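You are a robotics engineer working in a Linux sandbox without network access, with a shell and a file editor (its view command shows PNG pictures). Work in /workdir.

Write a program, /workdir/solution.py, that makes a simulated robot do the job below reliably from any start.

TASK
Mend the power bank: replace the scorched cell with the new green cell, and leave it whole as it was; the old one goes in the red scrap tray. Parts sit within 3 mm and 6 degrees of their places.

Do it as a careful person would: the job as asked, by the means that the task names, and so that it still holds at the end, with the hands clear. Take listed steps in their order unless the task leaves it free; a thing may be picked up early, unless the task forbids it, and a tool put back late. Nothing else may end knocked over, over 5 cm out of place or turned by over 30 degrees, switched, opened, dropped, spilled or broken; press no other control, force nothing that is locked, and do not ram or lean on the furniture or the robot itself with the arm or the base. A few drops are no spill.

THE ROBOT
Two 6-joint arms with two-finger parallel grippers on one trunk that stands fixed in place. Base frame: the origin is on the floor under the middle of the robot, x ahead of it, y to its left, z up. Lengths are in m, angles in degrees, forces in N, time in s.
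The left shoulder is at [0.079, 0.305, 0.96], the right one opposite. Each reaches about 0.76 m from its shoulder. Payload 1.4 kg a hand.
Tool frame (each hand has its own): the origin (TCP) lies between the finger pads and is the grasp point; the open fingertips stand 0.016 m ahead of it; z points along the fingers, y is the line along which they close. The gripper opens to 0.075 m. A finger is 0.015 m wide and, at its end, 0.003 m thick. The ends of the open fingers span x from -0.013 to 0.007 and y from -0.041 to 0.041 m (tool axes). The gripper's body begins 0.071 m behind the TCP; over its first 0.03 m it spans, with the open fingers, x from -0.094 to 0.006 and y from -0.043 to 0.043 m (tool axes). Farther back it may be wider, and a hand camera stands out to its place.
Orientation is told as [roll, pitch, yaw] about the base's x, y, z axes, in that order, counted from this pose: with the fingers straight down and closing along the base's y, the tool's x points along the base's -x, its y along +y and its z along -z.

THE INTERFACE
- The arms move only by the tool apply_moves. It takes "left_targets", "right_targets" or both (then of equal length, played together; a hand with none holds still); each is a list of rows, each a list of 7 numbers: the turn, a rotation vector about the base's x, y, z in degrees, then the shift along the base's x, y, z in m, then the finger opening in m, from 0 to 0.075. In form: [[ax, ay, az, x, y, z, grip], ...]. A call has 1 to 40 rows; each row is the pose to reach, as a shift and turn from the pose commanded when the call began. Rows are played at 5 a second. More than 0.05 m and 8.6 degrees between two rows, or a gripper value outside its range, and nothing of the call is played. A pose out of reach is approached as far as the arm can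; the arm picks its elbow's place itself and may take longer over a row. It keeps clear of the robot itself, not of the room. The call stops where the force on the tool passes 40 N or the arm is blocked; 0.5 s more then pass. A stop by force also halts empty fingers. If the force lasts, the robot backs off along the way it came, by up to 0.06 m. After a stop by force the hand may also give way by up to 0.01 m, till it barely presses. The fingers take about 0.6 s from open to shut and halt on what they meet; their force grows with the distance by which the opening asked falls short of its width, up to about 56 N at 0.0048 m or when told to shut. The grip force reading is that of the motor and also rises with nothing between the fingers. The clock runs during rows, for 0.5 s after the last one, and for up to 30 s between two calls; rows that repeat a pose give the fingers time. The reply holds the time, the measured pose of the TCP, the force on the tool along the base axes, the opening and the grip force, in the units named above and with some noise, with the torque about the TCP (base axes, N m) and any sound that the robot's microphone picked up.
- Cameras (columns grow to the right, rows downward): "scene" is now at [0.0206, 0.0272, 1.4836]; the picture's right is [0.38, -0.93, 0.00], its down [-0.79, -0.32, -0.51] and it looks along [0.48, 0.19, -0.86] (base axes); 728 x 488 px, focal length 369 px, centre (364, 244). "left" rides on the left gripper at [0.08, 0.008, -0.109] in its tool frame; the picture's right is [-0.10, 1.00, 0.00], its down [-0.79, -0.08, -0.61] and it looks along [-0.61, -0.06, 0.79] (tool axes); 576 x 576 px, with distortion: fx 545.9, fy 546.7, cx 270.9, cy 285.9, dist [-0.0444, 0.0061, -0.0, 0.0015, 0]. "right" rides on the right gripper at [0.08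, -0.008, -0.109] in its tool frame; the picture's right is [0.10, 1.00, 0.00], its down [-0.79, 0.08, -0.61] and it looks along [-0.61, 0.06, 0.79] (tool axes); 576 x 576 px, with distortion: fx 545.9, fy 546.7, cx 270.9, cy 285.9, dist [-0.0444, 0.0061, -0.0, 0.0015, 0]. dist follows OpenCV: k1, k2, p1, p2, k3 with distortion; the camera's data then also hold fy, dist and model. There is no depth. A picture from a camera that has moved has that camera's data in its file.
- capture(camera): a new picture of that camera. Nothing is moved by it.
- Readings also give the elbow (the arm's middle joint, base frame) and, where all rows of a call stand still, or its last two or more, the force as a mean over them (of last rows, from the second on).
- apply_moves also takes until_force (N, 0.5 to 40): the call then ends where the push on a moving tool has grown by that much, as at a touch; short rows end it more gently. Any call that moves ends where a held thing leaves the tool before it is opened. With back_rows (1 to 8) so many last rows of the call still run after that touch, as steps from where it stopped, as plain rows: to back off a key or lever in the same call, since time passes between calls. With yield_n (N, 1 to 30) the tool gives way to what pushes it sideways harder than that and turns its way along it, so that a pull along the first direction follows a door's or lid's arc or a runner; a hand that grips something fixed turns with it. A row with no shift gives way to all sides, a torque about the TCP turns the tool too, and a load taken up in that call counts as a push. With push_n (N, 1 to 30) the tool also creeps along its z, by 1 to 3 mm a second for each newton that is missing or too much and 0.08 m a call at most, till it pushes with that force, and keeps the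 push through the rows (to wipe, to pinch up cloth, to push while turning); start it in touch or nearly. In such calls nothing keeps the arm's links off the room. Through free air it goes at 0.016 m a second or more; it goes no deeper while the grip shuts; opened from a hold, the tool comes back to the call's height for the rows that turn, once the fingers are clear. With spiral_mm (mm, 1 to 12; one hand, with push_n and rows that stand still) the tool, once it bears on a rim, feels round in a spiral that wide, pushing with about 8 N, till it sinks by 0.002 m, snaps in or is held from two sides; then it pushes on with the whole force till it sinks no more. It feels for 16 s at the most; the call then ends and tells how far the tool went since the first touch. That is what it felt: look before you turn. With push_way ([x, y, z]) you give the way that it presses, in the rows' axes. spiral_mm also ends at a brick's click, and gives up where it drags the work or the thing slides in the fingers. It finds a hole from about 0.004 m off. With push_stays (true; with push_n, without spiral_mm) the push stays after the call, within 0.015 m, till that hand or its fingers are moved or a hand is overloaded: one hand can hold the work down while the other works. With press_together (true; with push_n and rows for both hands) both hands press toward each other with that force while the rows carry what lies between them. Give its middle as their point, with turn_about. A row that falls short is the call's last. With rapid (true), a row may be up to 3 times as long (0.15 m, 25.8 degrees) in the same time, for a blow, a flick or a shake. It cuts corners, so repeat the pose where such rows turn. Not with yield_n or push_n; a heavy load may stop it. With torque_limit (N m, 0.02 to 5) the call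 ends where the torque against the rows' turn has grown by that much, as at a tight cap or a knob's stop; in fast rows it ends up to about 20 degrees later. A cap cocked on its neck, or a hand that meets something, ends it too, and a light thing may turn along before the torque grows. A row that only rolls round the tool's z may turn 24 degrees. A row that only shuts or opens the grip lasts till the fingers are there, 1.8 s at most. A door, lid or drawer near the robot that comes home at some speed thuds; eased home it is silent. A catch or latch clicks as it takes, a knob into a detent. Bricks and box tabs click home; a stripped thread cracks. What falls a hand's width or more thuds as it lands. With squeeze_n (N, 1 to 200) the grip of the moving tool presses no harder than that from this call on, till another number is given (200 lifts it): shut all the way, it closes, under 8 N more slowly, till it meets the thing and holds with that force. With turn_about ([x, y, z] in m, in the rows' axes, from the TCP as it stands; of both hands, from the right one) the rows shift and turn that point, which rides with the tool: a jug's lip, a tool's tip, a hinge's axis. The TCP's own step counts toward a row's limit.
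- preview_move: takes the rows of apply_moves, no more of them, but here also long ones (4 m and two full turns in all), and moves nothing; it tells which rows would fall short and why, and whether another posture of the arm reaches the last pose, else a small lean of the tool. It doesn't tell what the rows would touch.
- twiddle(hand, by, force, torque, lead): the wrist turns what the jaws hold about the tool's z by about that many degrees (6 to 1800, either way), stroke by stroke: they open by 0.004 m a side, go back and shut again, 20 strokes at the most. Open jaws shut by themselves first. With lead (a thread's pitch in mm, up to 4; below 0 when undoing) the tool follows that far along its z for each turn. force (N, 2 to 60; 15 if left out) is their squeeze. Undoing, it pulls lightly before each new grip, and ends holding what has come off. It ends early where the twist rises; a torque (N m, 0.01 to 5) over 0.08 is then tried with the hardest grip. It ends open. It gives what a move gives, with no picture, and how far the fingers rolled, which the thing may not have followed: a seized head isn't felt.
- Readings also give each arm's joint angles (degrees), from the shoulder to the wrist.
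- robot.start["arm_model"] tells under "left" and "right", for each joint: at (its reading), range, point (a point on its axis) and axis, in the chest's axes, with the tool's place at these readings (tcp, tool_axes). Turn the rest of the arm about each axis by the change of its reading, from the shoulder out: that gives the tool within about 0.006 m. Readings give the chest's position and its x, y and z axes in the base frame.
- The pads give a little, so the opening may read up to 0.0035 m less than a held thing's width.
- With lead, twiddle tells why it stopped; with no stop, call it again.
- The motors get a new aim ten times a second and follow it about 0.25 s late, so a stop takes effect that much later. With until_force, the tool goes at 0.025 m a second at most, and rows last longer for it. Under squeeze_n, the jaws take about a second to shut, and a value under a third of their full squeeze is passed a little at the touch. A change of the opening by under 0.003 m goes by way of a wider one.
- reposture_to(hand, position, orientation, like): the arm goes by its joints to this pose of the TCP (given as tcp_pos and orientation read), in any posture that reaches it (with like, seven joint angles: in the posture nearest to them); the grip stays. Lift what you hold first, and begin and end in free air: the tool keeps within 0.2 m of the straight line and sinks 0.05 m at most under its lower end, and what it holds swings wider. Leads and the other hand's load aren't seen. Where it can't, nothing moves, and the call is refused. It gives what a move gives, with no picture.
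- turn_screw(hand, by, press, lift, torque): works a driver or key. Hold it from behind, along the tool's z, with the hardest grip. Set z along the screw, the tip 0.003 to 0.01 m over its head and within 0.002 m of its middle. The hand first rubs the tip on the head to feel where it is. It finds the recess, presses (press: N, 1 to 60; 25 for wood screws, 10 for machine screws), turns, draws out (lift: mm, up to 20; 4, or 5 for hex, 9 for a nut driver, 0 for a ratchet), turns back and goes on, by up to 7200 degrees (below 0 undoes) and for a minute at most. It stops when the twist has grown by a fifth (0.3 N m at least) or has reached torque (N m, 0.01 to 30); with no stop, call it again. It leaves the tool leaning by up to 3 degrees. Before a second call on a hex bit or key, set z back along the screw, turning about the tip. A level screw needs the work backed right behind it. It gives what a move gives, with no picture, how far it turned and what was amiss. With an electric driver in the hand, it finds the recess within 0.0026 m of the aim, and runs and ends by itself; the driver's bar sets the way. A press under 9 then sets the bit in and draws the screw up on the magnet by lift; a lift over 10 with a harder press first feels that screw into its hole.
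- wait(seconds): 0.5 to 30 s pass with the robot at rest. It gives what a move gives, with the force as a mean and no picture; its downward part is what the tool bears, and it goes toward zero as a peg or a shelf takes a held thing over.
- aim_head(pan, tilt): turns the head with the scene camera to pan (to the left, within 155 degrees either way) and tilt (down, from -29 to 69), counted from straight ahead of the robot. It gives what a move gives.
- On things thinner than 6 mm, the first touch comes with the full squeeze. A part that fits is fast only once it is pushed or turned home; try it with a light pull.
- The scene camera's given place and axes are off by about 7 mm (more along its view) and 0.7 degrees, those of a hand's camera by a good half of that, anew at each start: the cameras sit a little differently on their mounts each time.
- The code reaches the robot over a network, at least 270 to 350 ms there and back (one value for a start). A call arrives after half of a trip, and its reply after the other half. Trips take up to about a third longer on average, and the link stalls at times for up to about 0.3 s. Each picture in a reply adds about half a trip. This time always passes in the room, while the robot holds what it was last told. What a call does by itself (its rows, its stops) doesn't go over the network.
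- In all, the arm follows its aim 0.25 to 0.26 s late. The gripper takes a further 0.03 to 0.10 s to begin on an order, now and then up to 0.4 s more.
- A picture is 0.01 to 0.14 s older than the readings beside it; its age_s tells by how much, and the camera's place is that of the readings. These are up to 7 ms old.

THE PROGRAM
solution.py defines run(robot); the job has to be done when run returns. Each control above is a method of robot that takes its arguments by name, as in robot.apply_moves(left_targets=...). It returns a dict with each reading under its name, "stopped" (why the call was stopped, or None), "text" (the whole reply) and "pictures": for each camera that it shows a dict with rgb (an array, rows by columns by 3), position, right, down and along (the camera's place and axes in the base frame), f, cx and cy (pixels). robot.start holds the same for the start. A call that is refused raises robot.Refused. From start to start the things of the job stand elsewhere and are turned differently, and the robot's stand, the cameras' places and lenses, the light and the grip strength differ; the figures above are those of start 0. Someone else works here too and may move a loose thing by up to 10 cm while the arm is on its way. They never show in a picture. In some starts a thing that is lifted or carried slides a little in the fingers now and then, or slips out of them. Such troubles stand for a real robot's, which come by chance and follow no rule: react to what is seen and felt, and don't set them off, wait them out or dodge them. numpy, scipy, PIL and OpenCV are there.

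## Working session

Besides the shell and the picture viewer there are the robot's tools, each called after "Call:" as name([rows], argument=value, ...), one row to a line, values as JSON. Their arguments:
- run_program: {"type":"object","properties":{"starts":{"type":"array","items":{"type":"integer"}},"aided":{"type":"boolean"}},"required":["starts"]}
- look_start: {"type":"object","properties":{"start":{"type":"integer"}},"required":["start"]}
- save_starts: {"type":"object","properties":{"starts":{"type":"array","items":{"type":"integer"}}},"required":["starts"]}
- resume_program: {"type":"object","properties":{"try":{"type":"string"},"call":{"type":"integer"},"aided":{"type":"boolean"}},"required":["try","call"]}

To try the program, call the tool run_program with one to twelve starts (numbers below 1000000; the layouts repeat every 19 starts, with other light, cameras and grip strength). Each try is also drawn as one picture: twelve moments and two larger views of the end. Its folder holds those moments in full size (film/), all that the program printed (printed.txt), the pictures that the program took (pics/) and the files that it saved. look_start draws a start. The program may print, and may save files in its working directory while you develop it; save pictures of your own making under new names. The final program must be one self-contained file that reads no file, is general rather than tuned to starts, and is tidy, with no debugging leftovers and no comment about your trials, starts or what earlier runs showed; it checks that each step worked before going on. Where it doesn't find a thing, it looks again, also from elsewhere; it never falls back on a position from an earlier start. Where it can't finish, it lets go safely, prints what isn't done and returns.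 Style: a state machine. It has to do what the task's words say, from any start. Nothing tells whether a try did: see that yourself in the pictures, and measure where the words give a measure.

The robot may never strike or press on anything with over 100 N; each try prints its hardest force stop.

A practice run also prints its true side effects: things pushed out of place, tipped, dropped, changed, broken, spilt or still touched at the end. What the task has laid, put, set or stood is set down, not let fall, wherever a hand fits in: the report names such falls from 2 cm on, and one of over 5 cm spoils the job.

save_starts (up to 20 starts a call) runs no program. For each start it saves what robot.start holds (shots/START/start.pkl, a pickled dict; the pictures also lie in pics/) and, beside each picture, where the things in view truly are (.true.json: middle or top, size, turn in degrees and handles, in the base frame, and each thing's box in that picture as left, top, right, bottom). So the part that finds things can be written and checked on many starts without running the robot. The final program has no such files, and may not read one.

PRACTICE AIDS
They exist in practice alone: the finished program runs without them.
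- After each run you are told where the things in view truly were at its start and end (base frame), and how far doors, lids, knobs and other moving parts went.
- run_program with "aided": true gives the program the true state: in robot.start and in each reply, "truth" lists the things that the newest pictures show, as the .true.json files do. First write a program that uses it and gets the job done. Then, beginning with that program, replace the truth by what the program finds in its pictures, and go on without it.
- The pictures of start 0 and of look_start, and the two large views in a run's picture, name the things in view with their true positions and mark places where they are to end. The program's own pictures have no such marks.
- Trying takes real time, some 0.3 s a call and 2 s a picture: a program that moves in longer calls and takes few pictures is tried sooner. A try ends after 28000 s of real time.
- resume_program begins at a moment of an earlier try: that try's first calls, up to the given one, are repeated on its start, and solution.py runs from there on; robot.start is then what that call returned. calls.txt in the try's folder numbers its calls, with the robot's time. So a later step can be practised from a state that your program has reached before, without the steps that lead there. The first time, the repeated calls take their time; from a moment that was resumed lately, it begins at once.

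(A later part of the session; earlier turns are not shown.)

View /workdir/v/m.png

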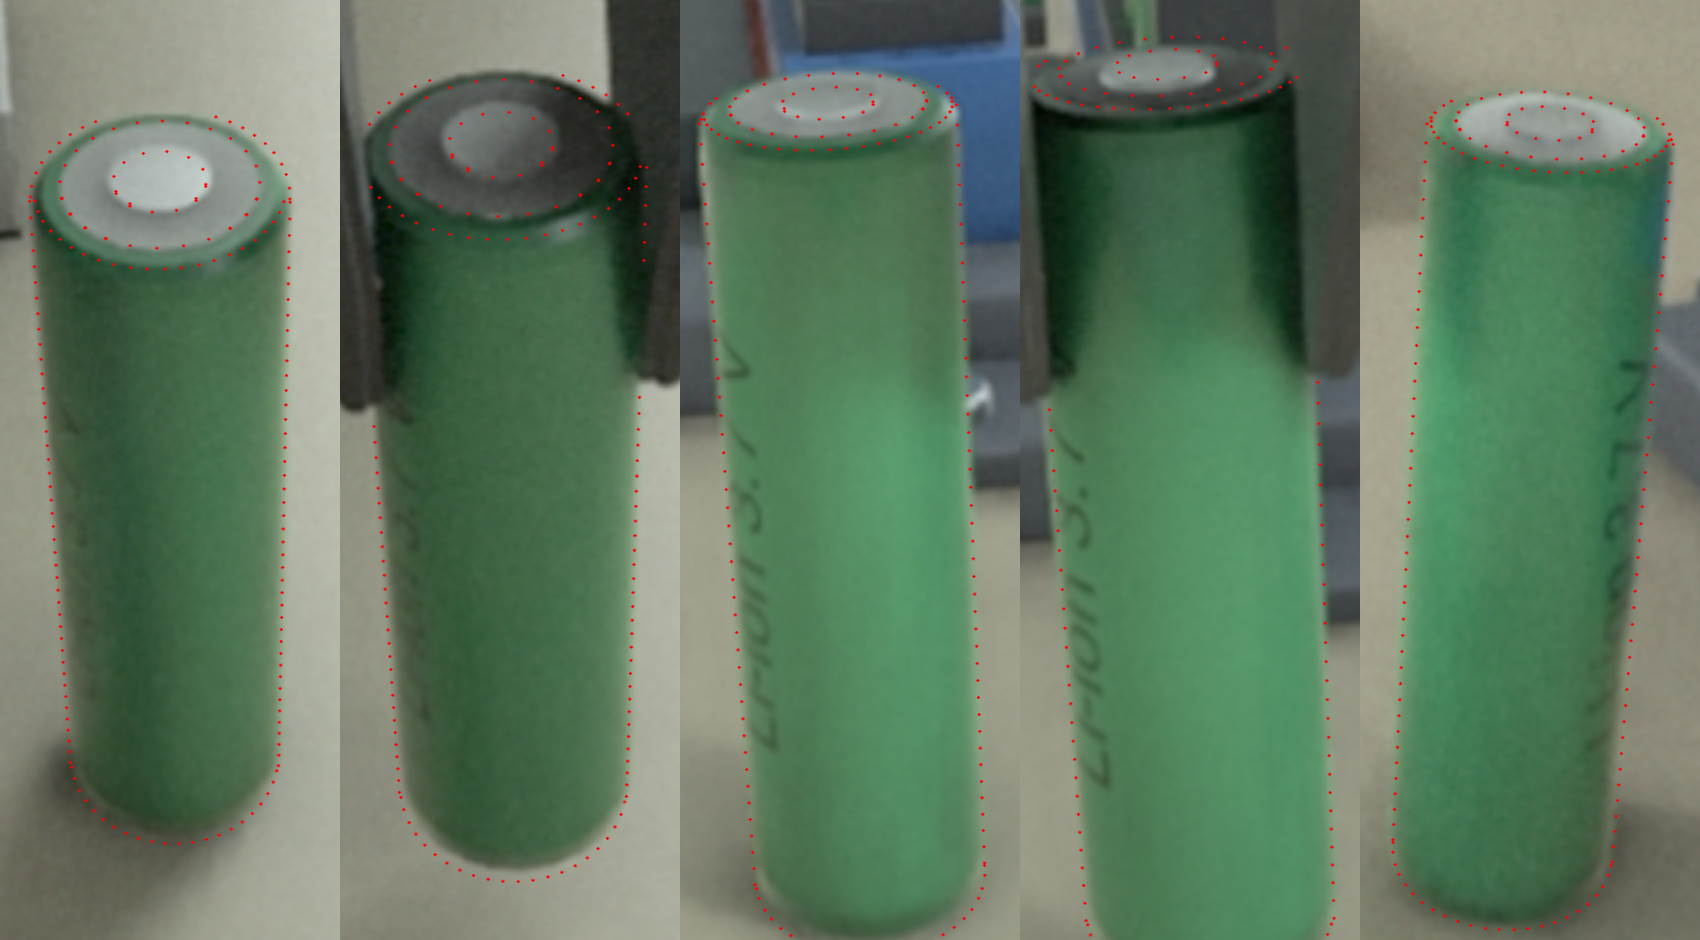

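```bash
cd /workdir && ls && wc -l src/*.py && cat build.py && cat src/10_geometry.py src/20_vision.py
```

```text
__pycache__
ba.py
build.py
dev.py
explib.py
explib2.py
fitsets.py
harvest.py
kin.py
kin_obs.pkl
lg.sh
mont.py
old
pics
pm.py
rec.py
runs
servo.pkl
servo.py
shots
solution.py
src
start0
t.py
t2.py
t7.py
tcases.py
tplan.py
tracing.py
v
   72 src/10_geometry.py
  248 src/20_vision.py
  157 src/30_things.py
  204 src/40_arm.py
  203 src/50_bench.py
  155 src/55_planner.py
  297 src/60_job.py
 1336 total
import glob,sys,re
s='\n\n'.join(open(f).read() for f in sorted(glob.glob('/workdir/src/*.py')))
if 'final' in sys.argv: s=''.join(l for l in s.splitlines(True) if not l.lstrip().startswith('trace('))
else: s+='\n\n'+open('/workdir/tracing.py').read()
open('/workdir/solution.py','w').write(s); compile(s,'solution.py','exec'); print(len(s.splitlines()),'lines')
import functools
import itertools
from typing import NamedTuple

import cv2
import numpy as np
from scipy.linalg import block_diag
from scipy.ndimage import gaussian_filter1d, maximum_filter1d
from scipy.spatial import ConvexHull
from scipy.spatial.transform import Rotation

MM = 0.001
DEG = np.pi / 180
X, Y, Z = np.eye(3)


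# ---------------------------------------------------------------------------
# Poses: 4 x 4 matrices. A twist is a rotation vector followed by a shift.
# ---------------------------------------------------------------------------

def pose(axes=np.eye(3), origin=(0, 0, 0)):
    matrix = np.eye(4)
    matrix[:3, :3], matrix[:3, 3] = axes, origin
    return matrix


def shift(x=0.0, y=0.0, z=0.0):
    return pose(origin=(x, y, z))


def turn(vector):
    return pose(cv2.Rodrigues(np.array(vector, float))[0])


def inv(matrix):
    return pose(matrix[:3, :3].T, -matrix[:3, :3].T @ matrix[:3, 3])


def from_twist(twist):
    return shift(*twist[3:]) @ turn(twist[:3])


def to_twist(matrix):
    return np.r_[Rotation.from_matrix(matrix[:3, :3]).as_rotvec(), matrix[:3, 3]]


def carry(matrix, points):
    return np.asarray(points) @ matrix[:3, :3].T + matrix[:3, 3]


def unit(vectors):
    return vectors / (np.linalg.norm(vectors, axis=-1, keepdims=True) + 1e-12)


def adjoint(matrix):
    """Takes a small twist from the pose's own frame to its parent's."""
    axes = matrix[:3, :3]
    return np.block([[axes, np.zeros((3, 3))], [np.cross(matrix[:3, 3], axes.T).T, axes]])


def spread(degrees, millimetres):
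    """Covariance of a twist, from its deviations (one number or three for each half)."""
    return np.diag(np.r_[np.ones(3) * degrees * DEG, np.ones(3) * millimetres * MM] ** 2)


def difference(one, two):
    """The turn about its own origin and the shift, both in the parent's axes, that take pose two to pose one."""
    return np.r_[Rotation.from_matrix(one[:3, :3] @ two[:3, :3].T).as_rotvec(), one[:3, 3] - two[:3, 3]]


def nudged(matrix, change):
    return pose(turn(change[:3])[:3, :3] @ matrix[:3, :3], matrix[:3, 3] + change[3:])
# ---------------------------------------------------------------------------
# Shapes, and fitting their edges to a picture
# ---------------------------------------------------------------------------

BLUE, GREEN, ORANGE, RED, BLACK, GREY, TABLE, WHITE, METAL = range(9)
HUES = np.array([(35, 75, 150), (45, 130, 70), (205, 110, 35), (135, 38, 32)], np.float32)


def chroma(rgb):
    red, green, blue = np.moveaxis(rgb, -1, 0)
    return np.stack([(red - green) * 0.87, blue - (red + green) / 2], -1) / (red + green + blue + 20)[..., None]


class View:
    """An undistorted picture, with how much each pixel is like each hue."""

    def __init__(self, picture):
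        self.focal = np.array([picture["f"], picture.get("fy", picture["f"])], float)
        self.centre = np.array([picture["cx"], picture["cy"]], float)
        self.pose = pose(Rotation.from_matrix(np.column_stack(
            [picture["right"], picture["down"], picture["along"]])).as_matrix(), picture["position"])
        self.rgb = np.asarray(picture["rgb"], np.float32)
        self.size = np.array(self.rgb.shape[1::-1])
        if picture.get("dist") is not None:
            lens = np.vstack([np.column_stack([np.diag(self.focal), self.centre]), Z])
            self.rgb = cv2.undistort(self.rgb, lens, np.array(picture["dist"], float))
        tint, hues = chroma(cv2.GaussianBlur(self.rgb, (0, 0), 0.8)), chroma(HUES)
        share = tint @ unit(hues).T
        purity = share / (np.linalg.norm(tint, axis=-1, keepdims=True) + 1e-6)
        self.like = (np.clip(share / np.linalg.norm(hues, axis=1) * 2.4 - 0.6, 0, 1)
                     * np.clip((purity - 0.8) / 0.12, 0, 1)).astype(np.float32)

    def pixels(self, points):
        """Where points of the camera's frame appear."""
        return points[..., :2] / np.maximum(points[..., 2:], 1e-3) * self.focal + self.centre

    def shows(self, pixels, margin=3):
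        return np.all((pixels >= margin) & (pixels < self.size - margin), axis=-1)


def sample(image, pixels):
    pixels = pixels.astype(np.float32)
    return cv2.remap(image, pixels[..., 0], pixels[..., 1], cv2.INTER_LINEAR, borderMode=cv2.BORDER_REPLICATE)


class Solid(NamedTuple):
    """A convex body. Its edges are rounded by `bevel` and count by `trust` in a fit."""
    corners: np.ndarray
    paint: int
    bevel: float = 0.0
    trust: float = 1.0


def box(paint, size, heights, at=(0, 0), bevel=0.0, trust=1.0, radius=0.0):
    """An upright box, in millimetres, whose corners are rounded by `radius` as seen from above."""
    bend = [radius * (1 - np.array([np.cos(a), np.sin(a)])) for a in np.arange(4 if radius else 1) * 30 * DEG]
    corners = [(*(at + (np.divide(size, 2) - inset) * signs), z)
               for signs in itertools.product((-1, 1), repeat=2) for inset in bend for z in heights]
    return Solid(np.array(corners) * MM, paint, bevel * MM, trust)


def rod(paint, radius, heights, at=(0, 0), bevel=0.0, trust=1.0, order=(0, 1, 2)):
    sides = 24 if radius > 5 else 12
    radius *= 2 / (1 + np.cos(np.pi / sides))
    corners = [(at[0] + radius * np.cos(a), at[1] + radius * np.sin(a), z)
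               for a in np.arange(sides) * 2 * np.pi / sides for z in heights]
    return Solid(np.array(corners)[:, order] * MM, paint, bevel * MM, trust)


def moved(solids, placed):
    return [solid._replace(corners=carry(placed, solid.corners)) for solid in solids]


class Edges(NamedTuple):
    """Visible edge points of a shape: where they should appear, and how a twist moves them."""
    pixels: np.ndarray
    normals: np.ndarray
    slopes: np.ndarray
    weights: np.ndarray
    inner: np.ndarray
    outer: np.ndarray
    index: np.ndarray


class Shape:
    """A rigid thing made of solids, with points spread along their edges."""

    def __init__(self, *solids, spacing=2.5 * MM, creases=0.3):
        self.solids, self.creases = solids, creases
        planes, rows = [], []
        for number, solid in enumerate(solids):
            hull = ConvexHull(solid.corners)
            planes.append(np.unique(hull.equations.round(7), axis=0))
            for face, others in enumerate(hull.neighbors):
                for other in others[others > face]:
                    one, two = hull.equations[[face, other], :3]
                    if one @ two > 0.9999 or not solid.trust:
                        continue
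                    ends = np.intersect1d(hull.simplices[face], hull.simplices[other])
                    start, end = solid.corners[ends]
                    count = int(np.ceil((np.linalg.norm(end - start) - 0.6 * MM) / spacing))
                    for share in (np.arange(count) + 0.5) / max(count, 1):
                        rows.append((start + share * (end - start), (end - start) / count, one, two,
                                     solid.bevel * (one @ two < 0.5), solid.trust, number, (*ends, share)))
        self.planes = np.vstack(planes).astype(np.float32)
        self.first = np.cumsum([0] + [len(p) for p in planes[:-1]])
        self.corners = np.vstack([solid.corners for solid in solids])
        self.paints = np.array([solid.paint for solid in solids])
        (self.points, self.steps, self.one, self.two,
         self.bevel, self.trust, self.owner, self.source) = (np.array(column) for column in zip(*rows))

    def silhouette(self, view, placed, paint=None):
        """The pixels that the shape covers, or its solids of one paint."""
        mask = np.zeros(view.rgb.shape[:2], np.uint8)
        for solid in self.solids:
            if paint in (None, solid.paint):
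                corners = np.clip(view.pixels(carry(placed, solid.corners)), -5000, 5000)
                cv2.fillConvexPoly(mask, cv2.convexHull(corners.round().astype(np.int32)), 1)
        return mask

    def cast(self, placed, rays):
        """Depth and solid that the camera's rays meet first; `placed` is in the camera's frame."""
        closing = (rays @ placed[:3, :3]).astype(np.float32) @ self.planes[:, :3].T + np.float32(1e-12)
        reach = -(self.planes @ inv(placed)[:, 3]).astype(np.float32) / closing
        enter = np.maximum.reduceat(np.where(closing < 0, reach, 0), self.first, axis=1)
        leave = np.minimum.reduceat(np.where(closing > 0, reach, 9), self.first, axis=1)
        depth = np.where(enter < leave, enter, 9)
        return depth.min(axis=1), depth.argmin(axis=1)

    def edges(self, view, placed, others):
        """The edge points that neither the shape itself nor the (shape, pose) `others` hide."""
        to_eye = unit(inv(placed)[:3, 3] - self.points)
        one, two = np.sum(self.one * to_eye, axis=1), np.sum(self.two * to_eye, axis=1)
        outline = one * two < 0
        crease = (np.minimum(one, two) > 0) & (np.sum(self.one * self.two, axis=1) < 0.5)
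        middle = self.one + self.two
        outward = unit(np.cross(self.steps, to_eye))
        outward *= np.sign(np.sum(outward * middle, axis=1, keepdims=True) + 1e-9)
        points = self.points + self.bevel[:, None] * (np.where(outline[:, None], outward, unit(middle)) - middle)
        seen = carry(placed, points)
        index = np.flatnonzero((outline | crease) & view.shows(view.pixels(seen)) & (seen[:, 2] > 0.02))
        points, seen, outward = points[index], seen[index], outward[index]
        pixels = view.pixels(seen)
        across = (outward @ placed[:3, :3].T)[:, :2]
        normals = unit(across)
        lengths = np.linalg.norm(view.pixels(seen + self.steps[index] @ placed[:3, :3].T) - pixels, axis=1)
        scale = view.focal[0] / seen[:, 2] / np.linalg.norm(across, axis=1)
        beside = (1.5 + 0.5 * self.bevel[index] * scale)[:, None] * normals
        rays = np.column_stack([(np.vstack([pixels - beside, pixels + beside]) - view.centre) / view.focal,
                                np.ones(2 * len(index))])
        depth, solid = self.cast(placed, rays)
        paint = np.where(depth < 9, self.paints[solid], TABLE)
        for shape, where in others:
            other_depth, other_solid = shape.cast(where, rays)
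            nearer = other_depth < depth
            depth[nearer], solid[nearer], paint[nearer] = other_depth[nearer], -1, shape.paints[other_solid[nearer]]
        depth, solid, paint = depth.reshape(2, -1), solid.reshape(2, -1), paint.reshape(2, -1)
        keep = (solid[0] == self.owner[index]) & (depth[0] < 9) & (depth[1] > seen[:, 2] - 6 / scale)
        weights = self.trust[index] * np.minimum(lengths / 6, 1.5) * np.where(paint[0] == paint[1], self.creases, 1)
        slopes = np.hstack([np.cross(points, outward), outward]) * scale[:, None]
        keep &= weights > 0
        return Edges(*(column[keep] for column in (pixels, normals, slopes, weights, paint[0], paint[1], index)))


def edge_evidence(view, edges, reach):
    """Across each edge point: how well each step in the picture suits it (0 to 1), and its exact offset."""
    offsets = np.arange(-reach - 3, reach + 4)
    line = edges.pixels[:, None] + offsets[:, None] * edges.normals[:, None]
    along = (edges.normals[:, ::-1] * (1, -1))[:, None]
    colour = np.mean([sample(view.rgb, line + k * along) for k in (-2, -1, 0, 1, 2)], axis=0)
    slope = gaussian_filter1d(colour ** 2, 0.9, axis=1, order=1)
    steep = np.linalg.norm(slope, axis=2)
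    before, here, after = steep[:, 2:-4], steep[:, 3:-3], steep[:, 4:-2]
    peak = (here > before) & (here >= after) & view.shows(line[:, 3:-3], 2)
    exact = offsets[3:-3] + np.where(peak, 0.5 * (after - before) / (2 * here - before - after + 1e-6), 0)
    level = colour[:, 3:-3].mean(axis=2) + 1
    strength = here ** 2 / (here ** 2 + ((3 + 0.06 * level) * level) ** 2)

    like = sample(view.like, line)
    like = np.dstack([like] + [1 - like.max(axis=2)] * (METAL - BLACK) + [np.ones(like.shape[:2])])
    rows = np.arange(len(line))
    inner, outer = like[rows, :, edges.inner], like[rows, :, edges.outer]
    inner_hue, outer_hue = (edges.inner < BLACK)[:, None], (edges.outer < BLACK)[:, None]
    change = np.maximum(inner_hue * (inner[:, :-6] - inner[:, 6:]), outer_hue * (outer[:, 6:] - outer[:, :-6]))
    both = np.minimum(inner[:, :-6], outer[:, 6:])
    brighter = np.sign(edges.outer - edges.inner) * (np.maximum(edges.inner, edges.outer) < METAL)
    ordered = 0.5 + 0.5 * brighter[:, None] * np.sign(slope[:, 3:-3].sum(axis=2))
    hued = (inner_hue | outer_hue) & (edges.inner != edges.outer)[:, None]
    suits = np.where(hued, np.clip(1.5 * change, 0, 1), both * ordered)
    return peak * strength * (0.15 + 0.85 * suits), exact


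class Fit(NamedTuple):
    """A shape's pose in the camera's frame, what the picture alone tells of it, and how well it matches."""
    pose: np.ndarray
    information: np.ndarray
    gradient: np.ndarray
    match: float
    support: float


def search(edges, evidence, mean, covariance, draws):
    """The twist that lays most edges on evidence, by drawing ever more narrowly from the prior."""
    reach = evidence.shape[1] // 2
    chance = np.random.default_rng(0)
    rows = chance.permutation(len(evidence))[:400]
    precision, root = np.linalg.inv(covariance), np.linalg.cholesky(covariance)
    slopes = edges.slopes[rows].T.astype(np.float32)
    stiffness = slopes @ slopes.T / len(rows)
    best = mean[None]
    for blur in np.geomspace(max(reach / 8, 1.5), 1.0, 4):
        table = gaussian_filter1d(maximum_filter1d(evidence[rows], 2 * int(blur) + 1, axis=1), blur, axis=1)
        table = np.pad(table * edges.weights[rows, None], ((0, 0), (1, 1))).astype(np.float32)
        twists = np.vstack([best, best[chance.integers(len(best), size=draws)]
                            + chance.standard_normal((draws, 6)) @ root.T])
        columns = np.clip(twists.astype(np.float32) @ slopes + reach + 1.5, 0, 2 * reach + 2).astype(np.int32)
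        score = table[np.arange(len(rows)), columns].sum(axis=1) / edges.weights[rows].sum()
        score -= 0.002 * np.sum((twists - mean) @ precision * (twists - mean), axis=1)
        best = twists[np.argsort(-score)[:30]]
        root = np.linalg.cholesky(np.linalg.inv(2 * precision + 3 * stiffness / blur ** 2))
    return best[0]


def fit(view, shape, guess, covariance, others=()):
    """Lay the shape's edges on the picture's, from a guess with the given covariance (in the shape's frame)."""
    placed, precision = guess, np.linalg.inv(covariance)
    for share, blur in ((1.0, 2.0), (0.3, 1.5), (0, 1.0), (0, 0.8)):
        edges = shape.edges(view, placed, others)
        if edges.weights.sum() < 3:
            return Fit(guess, np.zeros((6, 6)), np.zeros(6), 0.0, 0.0)
        back = to_twist(inv(placed) @ guess)
        doubt = np.sqrt(np.mean(np.sum(edges.slopes @ covariance * edges.slopes, axis=1)))
        evidence, exact = edge_evidence(view, edges, int(np.clip(3 * share * doubt, 5, 90)))
        twist = np.zeros(6)
        if share * doubt > 1.5:
            twist = search(edges, evidence, twist, covariance * share ** 2, 2500 if share == 1 else 800)
        for _ in range(8):
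            miss = exact - (edges.slopes @ twist)[:, None]
            pull = evidence * np.exp(-0.5 * (miss / blur) ** 2)
            total = pull.sum(axis=1)
            weighted = edges.slopes.T * edges.weights * total / (total + 0.2) / 1.2 ** 2
            information = weighted @ edges.slopes
            gradient = weighted @ ((pull * miss).sum(axis=1) / (total + 1e-9))
            step = np.linalg.solve(information + precision, gradient + precision @ (back - twist))
            twist, gradient = twist + step, gradient - information @ step
        placed = placed @ from_twist(twist)
    support = float(edges.weights @ np.minimum(total / (total + 0.2) * 1.2, 1))
    return Fit(placed, information, gradient, support / edges.weights.sum(), support)
```

```bash
cd /workdir && cat src/30_things.py src/40_arm.py
```

```text
# ---------------------------------------------------------------------------
# The things of the job. Sizes are in millimetres. Each thing's frame has its
# origin under its middle, x along its length and z up.
# ---------------------------------------------------------------------------

def both(build):
    return [solid for side in (-1, 1) for solid in build(side)]


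VISE = [box(GREY, (138.4, 70.3), (-0.3, 14.9), bevel=1), box(BLUE, (115.3, 29.8), (14.9, 38), bevel=0.5),
        rod(METAL, 7.8, (-46.9, -37.6), (0, 21.1), bevel=0.3, order=(0, 2, 1)),
        rod(METAL, 2.5, (-37.6, -26), (0, 21.1), trust=0, order=(0, 2, 1)),
        *both(lambda k: [box(GREY, (24, 23), (-0.3, 6.3), (79.4 * k, 0), bevel=0.5),
                         rod(METAL, 4.5, (6.3, 8.4), (81.9 * k, 0), bevel=0.5),
                         box(GREY, (79.1, 12.4), (14.9, 28.1), (0, 23.5 * k), bevel=1),
                         box(RED, (75.7, 2), (14.9, 27), (0, 16 * k))])]
RACK = [box(BLACK, (109.2, 23.7), (38, 45.2), bevel=0.3),
        *both(lambda k: [box(BLACK, (9.8, 16), (45.2, 85.7), (49 * k, 0), bevel=0.3),
                         rod(METAL, 1.9, (85.7, 102.2), (49 * k, 0), bevel=1)])]
COVER = [box(BLUE, (115.4, 29.7), (0, 78.2), bevel=1, radius=3.5),
         *both(lambda k: [box(BLACK, (13.2, 5.65), (78.2, 78.3), (27 * k, 0))])]
BOARD = [box(BLACK, (108, 21.6), (0, 7.6), bevel=0.3), box(GREEN, (87.7, 21.1), (7.6, 9)),
         box(GREY, (9.6, 9.6), (9, 12.4), bevel=0.7),
         *both(lambda k: [rod(METAL, 2.7, (7.6, 7.65), (49 * k, 0)),
                          box(METAL, (14.2, 6.7), (9, 17), (27.1 * k, 0), trust=0),
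                          box(WHITE, (14.2, 6.7), (17, 17.1), (27.1 * k, 0)),
                          box(BLACK, (12, 4.7), (17.1, 17.15), (27.1 * k, 0))])]
BRIDGE = [box(ORANGE, (108, 21.65), (0, 9), bevel=0.3), box(METAL, (80.2, 7.1), (9, 9.1)),
          *both(lambda k: [rod(METAL, 2.7, (9, 9.05), (49 * k, 0))])]
TRAY = [box(RED, (115, 85), (0, 24), bevel=1.5, radius=8)]
TRAY_FLOOR = 4 * MM
SOCKETS = (-31.5, -10.5, 10.5, 31.5)
ARM_PLATE = [box(BLACK, (240, 834), (870, 895), (47, 0))]
HAND_BODY = [box(BLACK, (100, 96), (-101, -62), (-44, 0)), box(BLACK, (40, 50), (-135, -95), (85, 0)),
             box(BLACK, (60, 30), (-135, -105), (35, 0)), box(BLACK, (64, 64), (-200, -101), (-44.5, 0)),
             box(BLACK, (100, 100), (-280, -200), (-44.5, 0))]


def cell_solids(paint):
    return [rod(paint, 9.1, (0, 65), bevel=1), rod(WHITE if paint == GREEN else BLACK, 7, (65, 65.05)),
            rod(METAL, 3.3, (65, 65.2))]


@functools.lru_cache(maxsize=None)
def hand_shape(side, gap):
    """The fingers in the tool's frame at an opening in millimetres, as their camera sees them."""
    blade = [(6, -0.1, 16), (6, 2.8, 16), (-7.9, -0.1, 15), (-7.9, 2.8, 15), (6, 7.6, -11.2),
             (6, 3.8, -54), (6, 7.6, -54), (-67.7, 2.6, -56), (-67.7, 7.6, -56)]
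    root = [(6, 7.6, -11.2), (6, 3, -11.2), (6, 24.9, -53.6), (6, 24.9, -62), (6, 5, -62),
            (-70, 8, -56), (-70, 20, -62), (-70, 8, -62)]
    slider = box(BLACK, (4, 59), (-81, -62.8), (3.6, (gap / 2 - 5.55) * (1 if side == "left" else -1)))
    return Shape(slider, *both(lambda k: [Solid(np.add(part, gap / 2 * Y) * (1, k, 1) * MM, BLACK)
                                          for part in (blade, root)]), creases=0)


def skin(solids, spacing=12 * MM):
    """Points all over the solids' faces."""
    points = [corner for solid in solids for corner in solid.corners]
    for solid in solids:
        for triangle in solid.corners[ConvexHull(solid.corners).simplices]:
            count = int(np.ptp(triangle, axis=0).max() / spacing) + 1
            points += [(i, j, count - i - j) @ triangle / count for i in range(count + 1) for j in range(count + 1 - i)]
    points = np.array(points)
    return points[np.unique((points / spacing * 2).round(), axis=0, return_index=True)[1]]


@functools.lru_cache(maxsize=None)
def hand_skin(gap):
    """Points on the hand, and the room that each needs: the farther from the fingertips, the more."""
    points = skin([*hand_shape("left", gap).solids[1:], *HAND_BODY])
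    return points, np.interp(-points[:, 2], (0, 0.06, 0.28), (0, 3 * MM, 10 * MM))


class Thing:
    """A rigid thing and what is known of it. Its pose is in the vise's frame; None while it is lost."""

    def __init__(self, name, solids, hue, rests=((0, 0),)):
        self.name, self.solids, self.hue = name, solids, hue
        self.shape = Shape(*solids)
        self.low, self.high = self.shape.corners.min(axis=0), self.shape.corners.max(axis=0)
        self.middle = self.high[2] / 2 * Z
        self.coloured = np.vstack([solid.corners for solid in solids if solid.paint == hue])
        self.round = self.high[0] < 0.01
        self.rests = [turn(X * roll * DEG) @ turn(Y * pitch * DEG) for roll, pitch in rests]
        self.skin, self.pose = skin(solids), None

    def distance(self, points):
        """How far points are from the box round the thing; below zero inside it."""
        beyond = np.abs(carry(inv(self.pose), points) - (self.low + self.high) / 2) - (self.high - self.low) / 2
        return np.linalg.norm(np.maximum(beyond, 0), axis=-1) + np.minimum(beyond.max(axis=-1), 0)

    def resting_poses(self):
        """The ways in which it can lie on the table, with its middle over the origin."""
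        for rest in self.rests:
            rest = rest @ shift(*-self.middle)
            rest = shift(z=-carry(rest, self.shape.corners)[:, 2].min()) @ rest
            for yaw in [0] if self.round and abs(rest[2, 2]) > 0.5 else range(0, 180, 15):
                yield turn(Z * yaw * DEG) @ rest


class Part(Thing):
    """A part of the power bank, with its seat there.

    It is guided up to `guided` above its seat and can move sideways from
    `free` on. The fingertips reach down to `bite` above its underside.
    """

    def __init__(self, name, solids, hue, rests, seat, guided, free, bite, snaps=False):
        super().__init__(name, solids, hue, rests)
        self.seat, self.snaps = shift(*np.multiply(seat, MM)), snaps
        self.guided, self.free, self.bite = guided * MM, free * MM, bite * MM
        self.pose, self.seated = self.seat, True


def cell(name, paint, socket):
    return Part(name, cell_solids(paint), paint, ((0, 0), (0, 90)), (socket, 0, 20.6), guided=24.6, free=80, bite=47)


def spot(view, camera, thing, others):
    """Poses on the plane z = 0 at which the thing covers a patch of its hue: (overlap, pose), best first."""
    def on_level(pixel, height):
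        ray = camera[:3, :3] @ np.r_[(pixel - view.centre) / view.focal, 1]
        return (camera[:3, 3] + ray * (height - camera[2, 3]) / min(ray[2], -1e-3))[:2]

    hue = view.like[..., thing.hue] > 0.4
    hidden = np.zeros_like(hue)
    for shape, placed in others:
        hidden |= shape.silhouette(view, placed) > 0
        hue &= cv2.dilate(shape.silhouette(view, placed, thing.hue), np.ones((5, 5))) == 0
    count, labels, boxes, centres = cv2.connectedComponentsWithStats(cv2.dilate(np.uint8(hue), np.ones((3, 3))))
    hidden = np.float32(hidden & (labels == 0))
    found = []
    for label in 1 + np.argsort(-boxes[1:count, cv2.CC_STAT_AREA])[:15]:
        patch = np.float32(labels == label)
        area, best = patch.sum(), (0.25, None)
        for rest in thing.resting_poses():
            height = carry(rest, thing.middle)[2]
            placed = inv(camera) @ shift(*on_level(centres[label], height)) @ rest
            if not 0.05 < placed[2, 3] < 1.3:
                continue
            outline = view.pixels(carry(placed, thing.coloured))
            corner = outline.min(axis=0).round()
            size = np.minimum(np.ptp(outline, axis=0).astype(int) + 2, 600)
            stencil = cv2.fillConvexPoly(np.zeros(size[::-1], np.float32),
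                                         cv2.convexHull((outline - corner).round().astype(np.int32)), 1)
            if not 0.1 < area / stencil.sum() < 2.5:
                continue
            window = (tuple(size + size // 2 * 2), tuple(corner + (size - 1) / 2 + 1))
            shared, unseen = (
                cv2.matchTemplate(cv2.getRectSubPix(np.pad(mask, 1, constant_values=beyond), *window),
                                  stencil, cv2.TM_CCORR) for mask, beyond in ((patch, 0), (hidden, 1)))
            _, overlap, _, offset = cv2.minMaxLoc(shared / (stencil.sum() - 0.85 * unseen + area - shared))
            if overlap > best[0]:
                best = overlap, shift(*on_level(centres[label] + offset - size // 2, height)) @ rest
        if best[1] is not None:
            found.append(best)
    return sorted(found, key=lambda entry: -entry[0])
# ---------------------------------------------------------------------------
# An arm: where its tool truly is, and how to get it somewhere
# ---------------------------------------------------------------------------

OPEN = 0.075
SQUEEZE = 35
FRICTION_LAG = np.array([0.17, 0.24, 0.17, 0.17, 0.27, 0.27]) * DEG
BACKLASH = np.array([0.135, 0, 0, 0, 0, 0]) * DEG
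REVERSAL = 0.14 * DEG
UNMODELLED = spread(0.25, 0.9)
FINGERS_DOWN = np.diag([-1.0, 1.0, -1.0, 1.0])


class Trouble(Exception):
    """A step did not go as it should."""


class Sight(NamedTuple):
    """Where a hand's camera was seen to be at some joint angles."""
    joints: np.ndarray
    faults: np.ndarray
    camera: np.ndarray
    noise: np.ndarray


class Arm:
    """Poses are in the frame in which the robot's base stands at `base`.

    The difference between read and true poses is learnt from sights of the
    vise, as a Gaussian process over the joint angles.
    """

    def __init__(self, robot, side):
        self.robot, self.side, self.base = robot, side, np.eye(4)
        start = robot.start
        model = start["arm_model"][side]
        chest = pose(Rotation.from_matrix(np.transpose(start["chest axes"])).as_matrix(), start["chest position"])
        self.used = np.ptp(model["range"], axis=1) > 0
        self.zero = np.radians(model["at"])[self.used]
        self.limits = np.radians(model["range"])[self.used].T + np.array([[4], [-4]]) * DEG
        self.limits[0, 2] = 28 * DEG
        self.pivots = carry(chest, model["point"])[self.used]
        self.axes = unit(np.array(model["axis"])[self.used] @ chest[:3, :3].T)
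        self.tool = chest @ pose(Rotation.from_matrix(np.transpose(model["tool_axes"])).as_matrix(), model["tcp"])
        self.sights, self.grip, self.load, self.hold = [], OPEN, None, None
        self.motors, self.drag, self.heard = self.zero, np.zeros(6), ""
        self.note(start)
        self.command = self.motors
        self.mount = self.given_mount = inv(self.pose) @ View(start["pictures"][side]).pose
        self.mount_errors = []

    def forward(self, joints):
        """The tool's pose by the arm's model, and its twist for each joint."""
        link, pivots, axes = self.base, [], []
        for pivot, axis, angle in zip(self.pivots, self.axes, joints - self.zero):
            pivots.append(carry(link, pivot))
            axes.append(link[:3, :3] @ axis)
            swing = turn(axis * angle)
            swing[:3, 3] = pivot - swing[:3, :3] @ pivot
            link = link @ swing
        tool = link @ self.tool
        return tool, np.hstack([axes, np.cross(axes, tool[:3, 3] - pivots)]).T

    def solve(self, target, joints, limited=True):
        """Joint angles at which the model's tool is at the target, or None."""
        for _ in range(25):
            tool, twists = self.forward(joints)
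            miss = difference(target, tool)
            if np.abs(miss).max() < 2e-5:
                return joints
            step = np.linalg.solve(twists.T @ twists + 1e-6 * np.eye(6), twists.T @ miss)
            joints = joints + step * min(1, 0.5 / np.abs(step).max())
            if limited:
                joints = np.clip(joints, *self.limits)
        return None

    def faults(self, joints):
        """Twists of the tool from joint offsets, sag, a misplaced base and a misplaced wrist, at likely sizes."""
        tool, twists = self.forward(joints)
        wrist = turn(-twists[:3, 5] * joints[5])[:3, :3] @ tool[:3, :3]
        return np.column_stack([twists * np.array([0.7, 0.9, 1.2, 2.5, 2.5, 2.5]) * DEG, twists * twists[5] * 2 * DEG,
                                np.r_[Z, np.cross(Z, tool[:3, 3])] * 2 * DEG,
                                np.vstack([np.zeros((3, 6)), np.hstack([10 * np.eye(3), 1.5 * wrist])]) * MM])

    def kinship(self, joints, others):
        """Covariance between the error at these joint angles and the errors of the sights."""
        apart = (joints - [other.joints for other in others]) / np.radians([30, 30, 30, 30, 30, 60])
        near = np.exp(-0.5 * np.sum(apart ** 2, axis=1))
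        return self.faults(joints) @ np.vstack([other.faults for other in others]).T + np.kron(near, UNMODELLED)

    def error(self, joints):
        """The likeliest change from the model's tool pose to the true one."""
        return self.kinship(joints, self.sights) @ self.weights if self.sights else np.zeros(6)

    def doubt(self, placed):
        """Covariance, in the frame of `placed`, of where it seems to be from the hand."""
        faults = self.faults(self.joints)
        covariance = faults @ faults.T + UNMODELLED + spread(0.1, 0.3)
        if self.sights:
            shared = self.kinship(self.joints, self.sights)
            covariance -= shared @ self.precision @ shared.T
        change = adjoint(inv(placed) @ shift(*self.pose[:3, 3]))
        return change @ covariance @ change.T

    def learn(self, camera, covariance):
        """Add a measured pose of the hand's camera; older ones count for less and less."""
        self.sights = [sight._replace(noise=sight.noise + spread(0.02, 0.08)) for sight in self.sights]
        self.sights.append(Sight(self.joints, self.faults(self.joints), camera, covariance + spread(0.05, 0.15)))
        del self.sights[8:-50]
        self.precision = np.linalg.inv(np.vstack([self.kinship(sight.joints, self.sights) for sight in self.sights])
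                                       + block_diag(*[sight.noise for sight in self.sights]))
        if self.mount_errors:
            self.mount = from_twist(np.median(self.mount_errors, axis=0)) @ self.given_mount
        self.weights = self.precision @ np.concatenate(
            [difference(sight.camera @ inv(self.mount), self.forward(sight.joints)[0]) for sight in self.sights])
        self.update_pose()

    def pose_at(self, joints):
        return nudged(self.forward(joints)[0], self.error(joints))

    def update_pose(self):
        self.pose = self.pose_at(self.joints)
        if self.load:
            self.load.pose = self.pose @ self.hold

    def joints_for(self, target, joints=np.radians([0, 20, 100, 45, 90, 0]), rounds=3):
        """Joint angles that truly put the tool at the target, or None if it is out of reach."""
        for _ in range(rounds):
            joints = self.solve(nudged(target, -self.error(joints)), joints)
            if joints is None:
                break
        return joints

    def note(self, reply):
        """Take in a reply's readings; the tool's pose and the joint angles refine each other."""
        side = self.side
        axes = Rotation.from_euler("xyz", reply[side + "_orientation"], degrees=True).as_matrix()
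        read = self.base @ pose(axes, reply[side + "_tcp_pos"]) @ FINGERS_DOWN
        angles = np.radians(reply[side + "_joint angles"])[self.used]
        tool, twists = self.forward(angles)
        gain = twists.T @ np.linalg.inv(twists @ twists.T + spread(0.03, 0.05) / (0.03 * DEG) ** 2)
        motors = angles + gain @ difference(read, tool)
        self.drag = np.clip(self.drag + (motors - self.motors) / REVERSAL, -1, 1)
        self.motors, self.joints = motors, motors - BACKLASH * self.drag
        self.gap = reply[side + "_finger_gap"]
        self.heard += "".join(line for line in reply["text"].splitlines() if "heard" in line)
        self.update_pose()

    def play(self, path, touching=False, **options):
        """Go through joint angles, leading each joint by what friction will hold it back."""
        for first in range(0, len(path), 40):
            origin = inv(self.base) @ self.forward(self.command)[0]
            rows, drag, last = [], self.drag, self.joints
            for joints in path[first:first + 40]:
                drag, last = np.clip(drag + (joints - last) / REVERSAL, -1, 1), joints
                command = joints + (BACKLASH + FRICTION_LAG) * drag
                row = difference(inv(self.base) @ self.forward(command)[0], origin)
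                rows.append([*(row[:3] / DEG).tolist(), *row[3:].tolist(), float(self.grip)])
            self.send(rows, command, **options)
            if not touching:
                self.command = (self.command + self.motors + FRICTION_LAG * self.drag) / 2

    def send(self, rows, command, **options):
        reply = self.robot.apply_moves(**{self.side + "_targets": rows}, **options)
        self.note(reply)
        self.command = self.motors if reply["stopped"] else command
        trace("move", self, reply, len(rows))
        if reply["stopped"] and "push_n" not in options:
            raise Trouble(f"the {self.side} arm was stopped: {reply['stopped']}")

    def line(self, target, step):
        """Joint angles along the straight way to the target."""
        way = difference(target, self.pose)
        count = int(max(np.linalg.norm(way[3:]) / step, np.linalg.norm(way[:3]) / (5 * DEG))) + 1
        path = [self.joints]
        for share in np.arange(1, count + 1) / count:
            path.append(self.joints_for(nudged(self.pose, way * share), path[-1]))
            if path[-1] is None:
                raise Trouble(f"the way is out of the {self.side} arm's reach")
        return path[1:]

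    def sweep(self, corners, step):
        """Joint angles on the way that turns all joints evenly from each of the postures to the next."""
        path = []
        for start, end in zip(corners, corners[1:]):
            speeds = [(self.forward(joints)[1] @ (end - start)).reshape(2, 3) for joints in np.linspace(start, end, 3)]
            count = int((np.linalg.norm(speeds, axis=2) / (6 * DEG, step)).max()) + 2
            path += list(np.linspace(start, end, count))
        return path

    def glide(self, target, step=0.015, touching=False):
        path = self.line(target, step)
        self.play(path + path[-1:], touching)

    def settle(self, target, within, step=0.015):
        """Glide to the target and correct until the tool is that near it."""
        for _ in range(8):
            self.glide(target, step)
            if np.linalg.norm(difference(target, self.pose) * (0.05, 0.05, 0.05, 1, 1, 1)) < within:
                break

        self.grip = opening
        self.send([[0.0] * 6 + [float(opening)]] * 5, self.command, squeeze_n=SQUEEZE)
```

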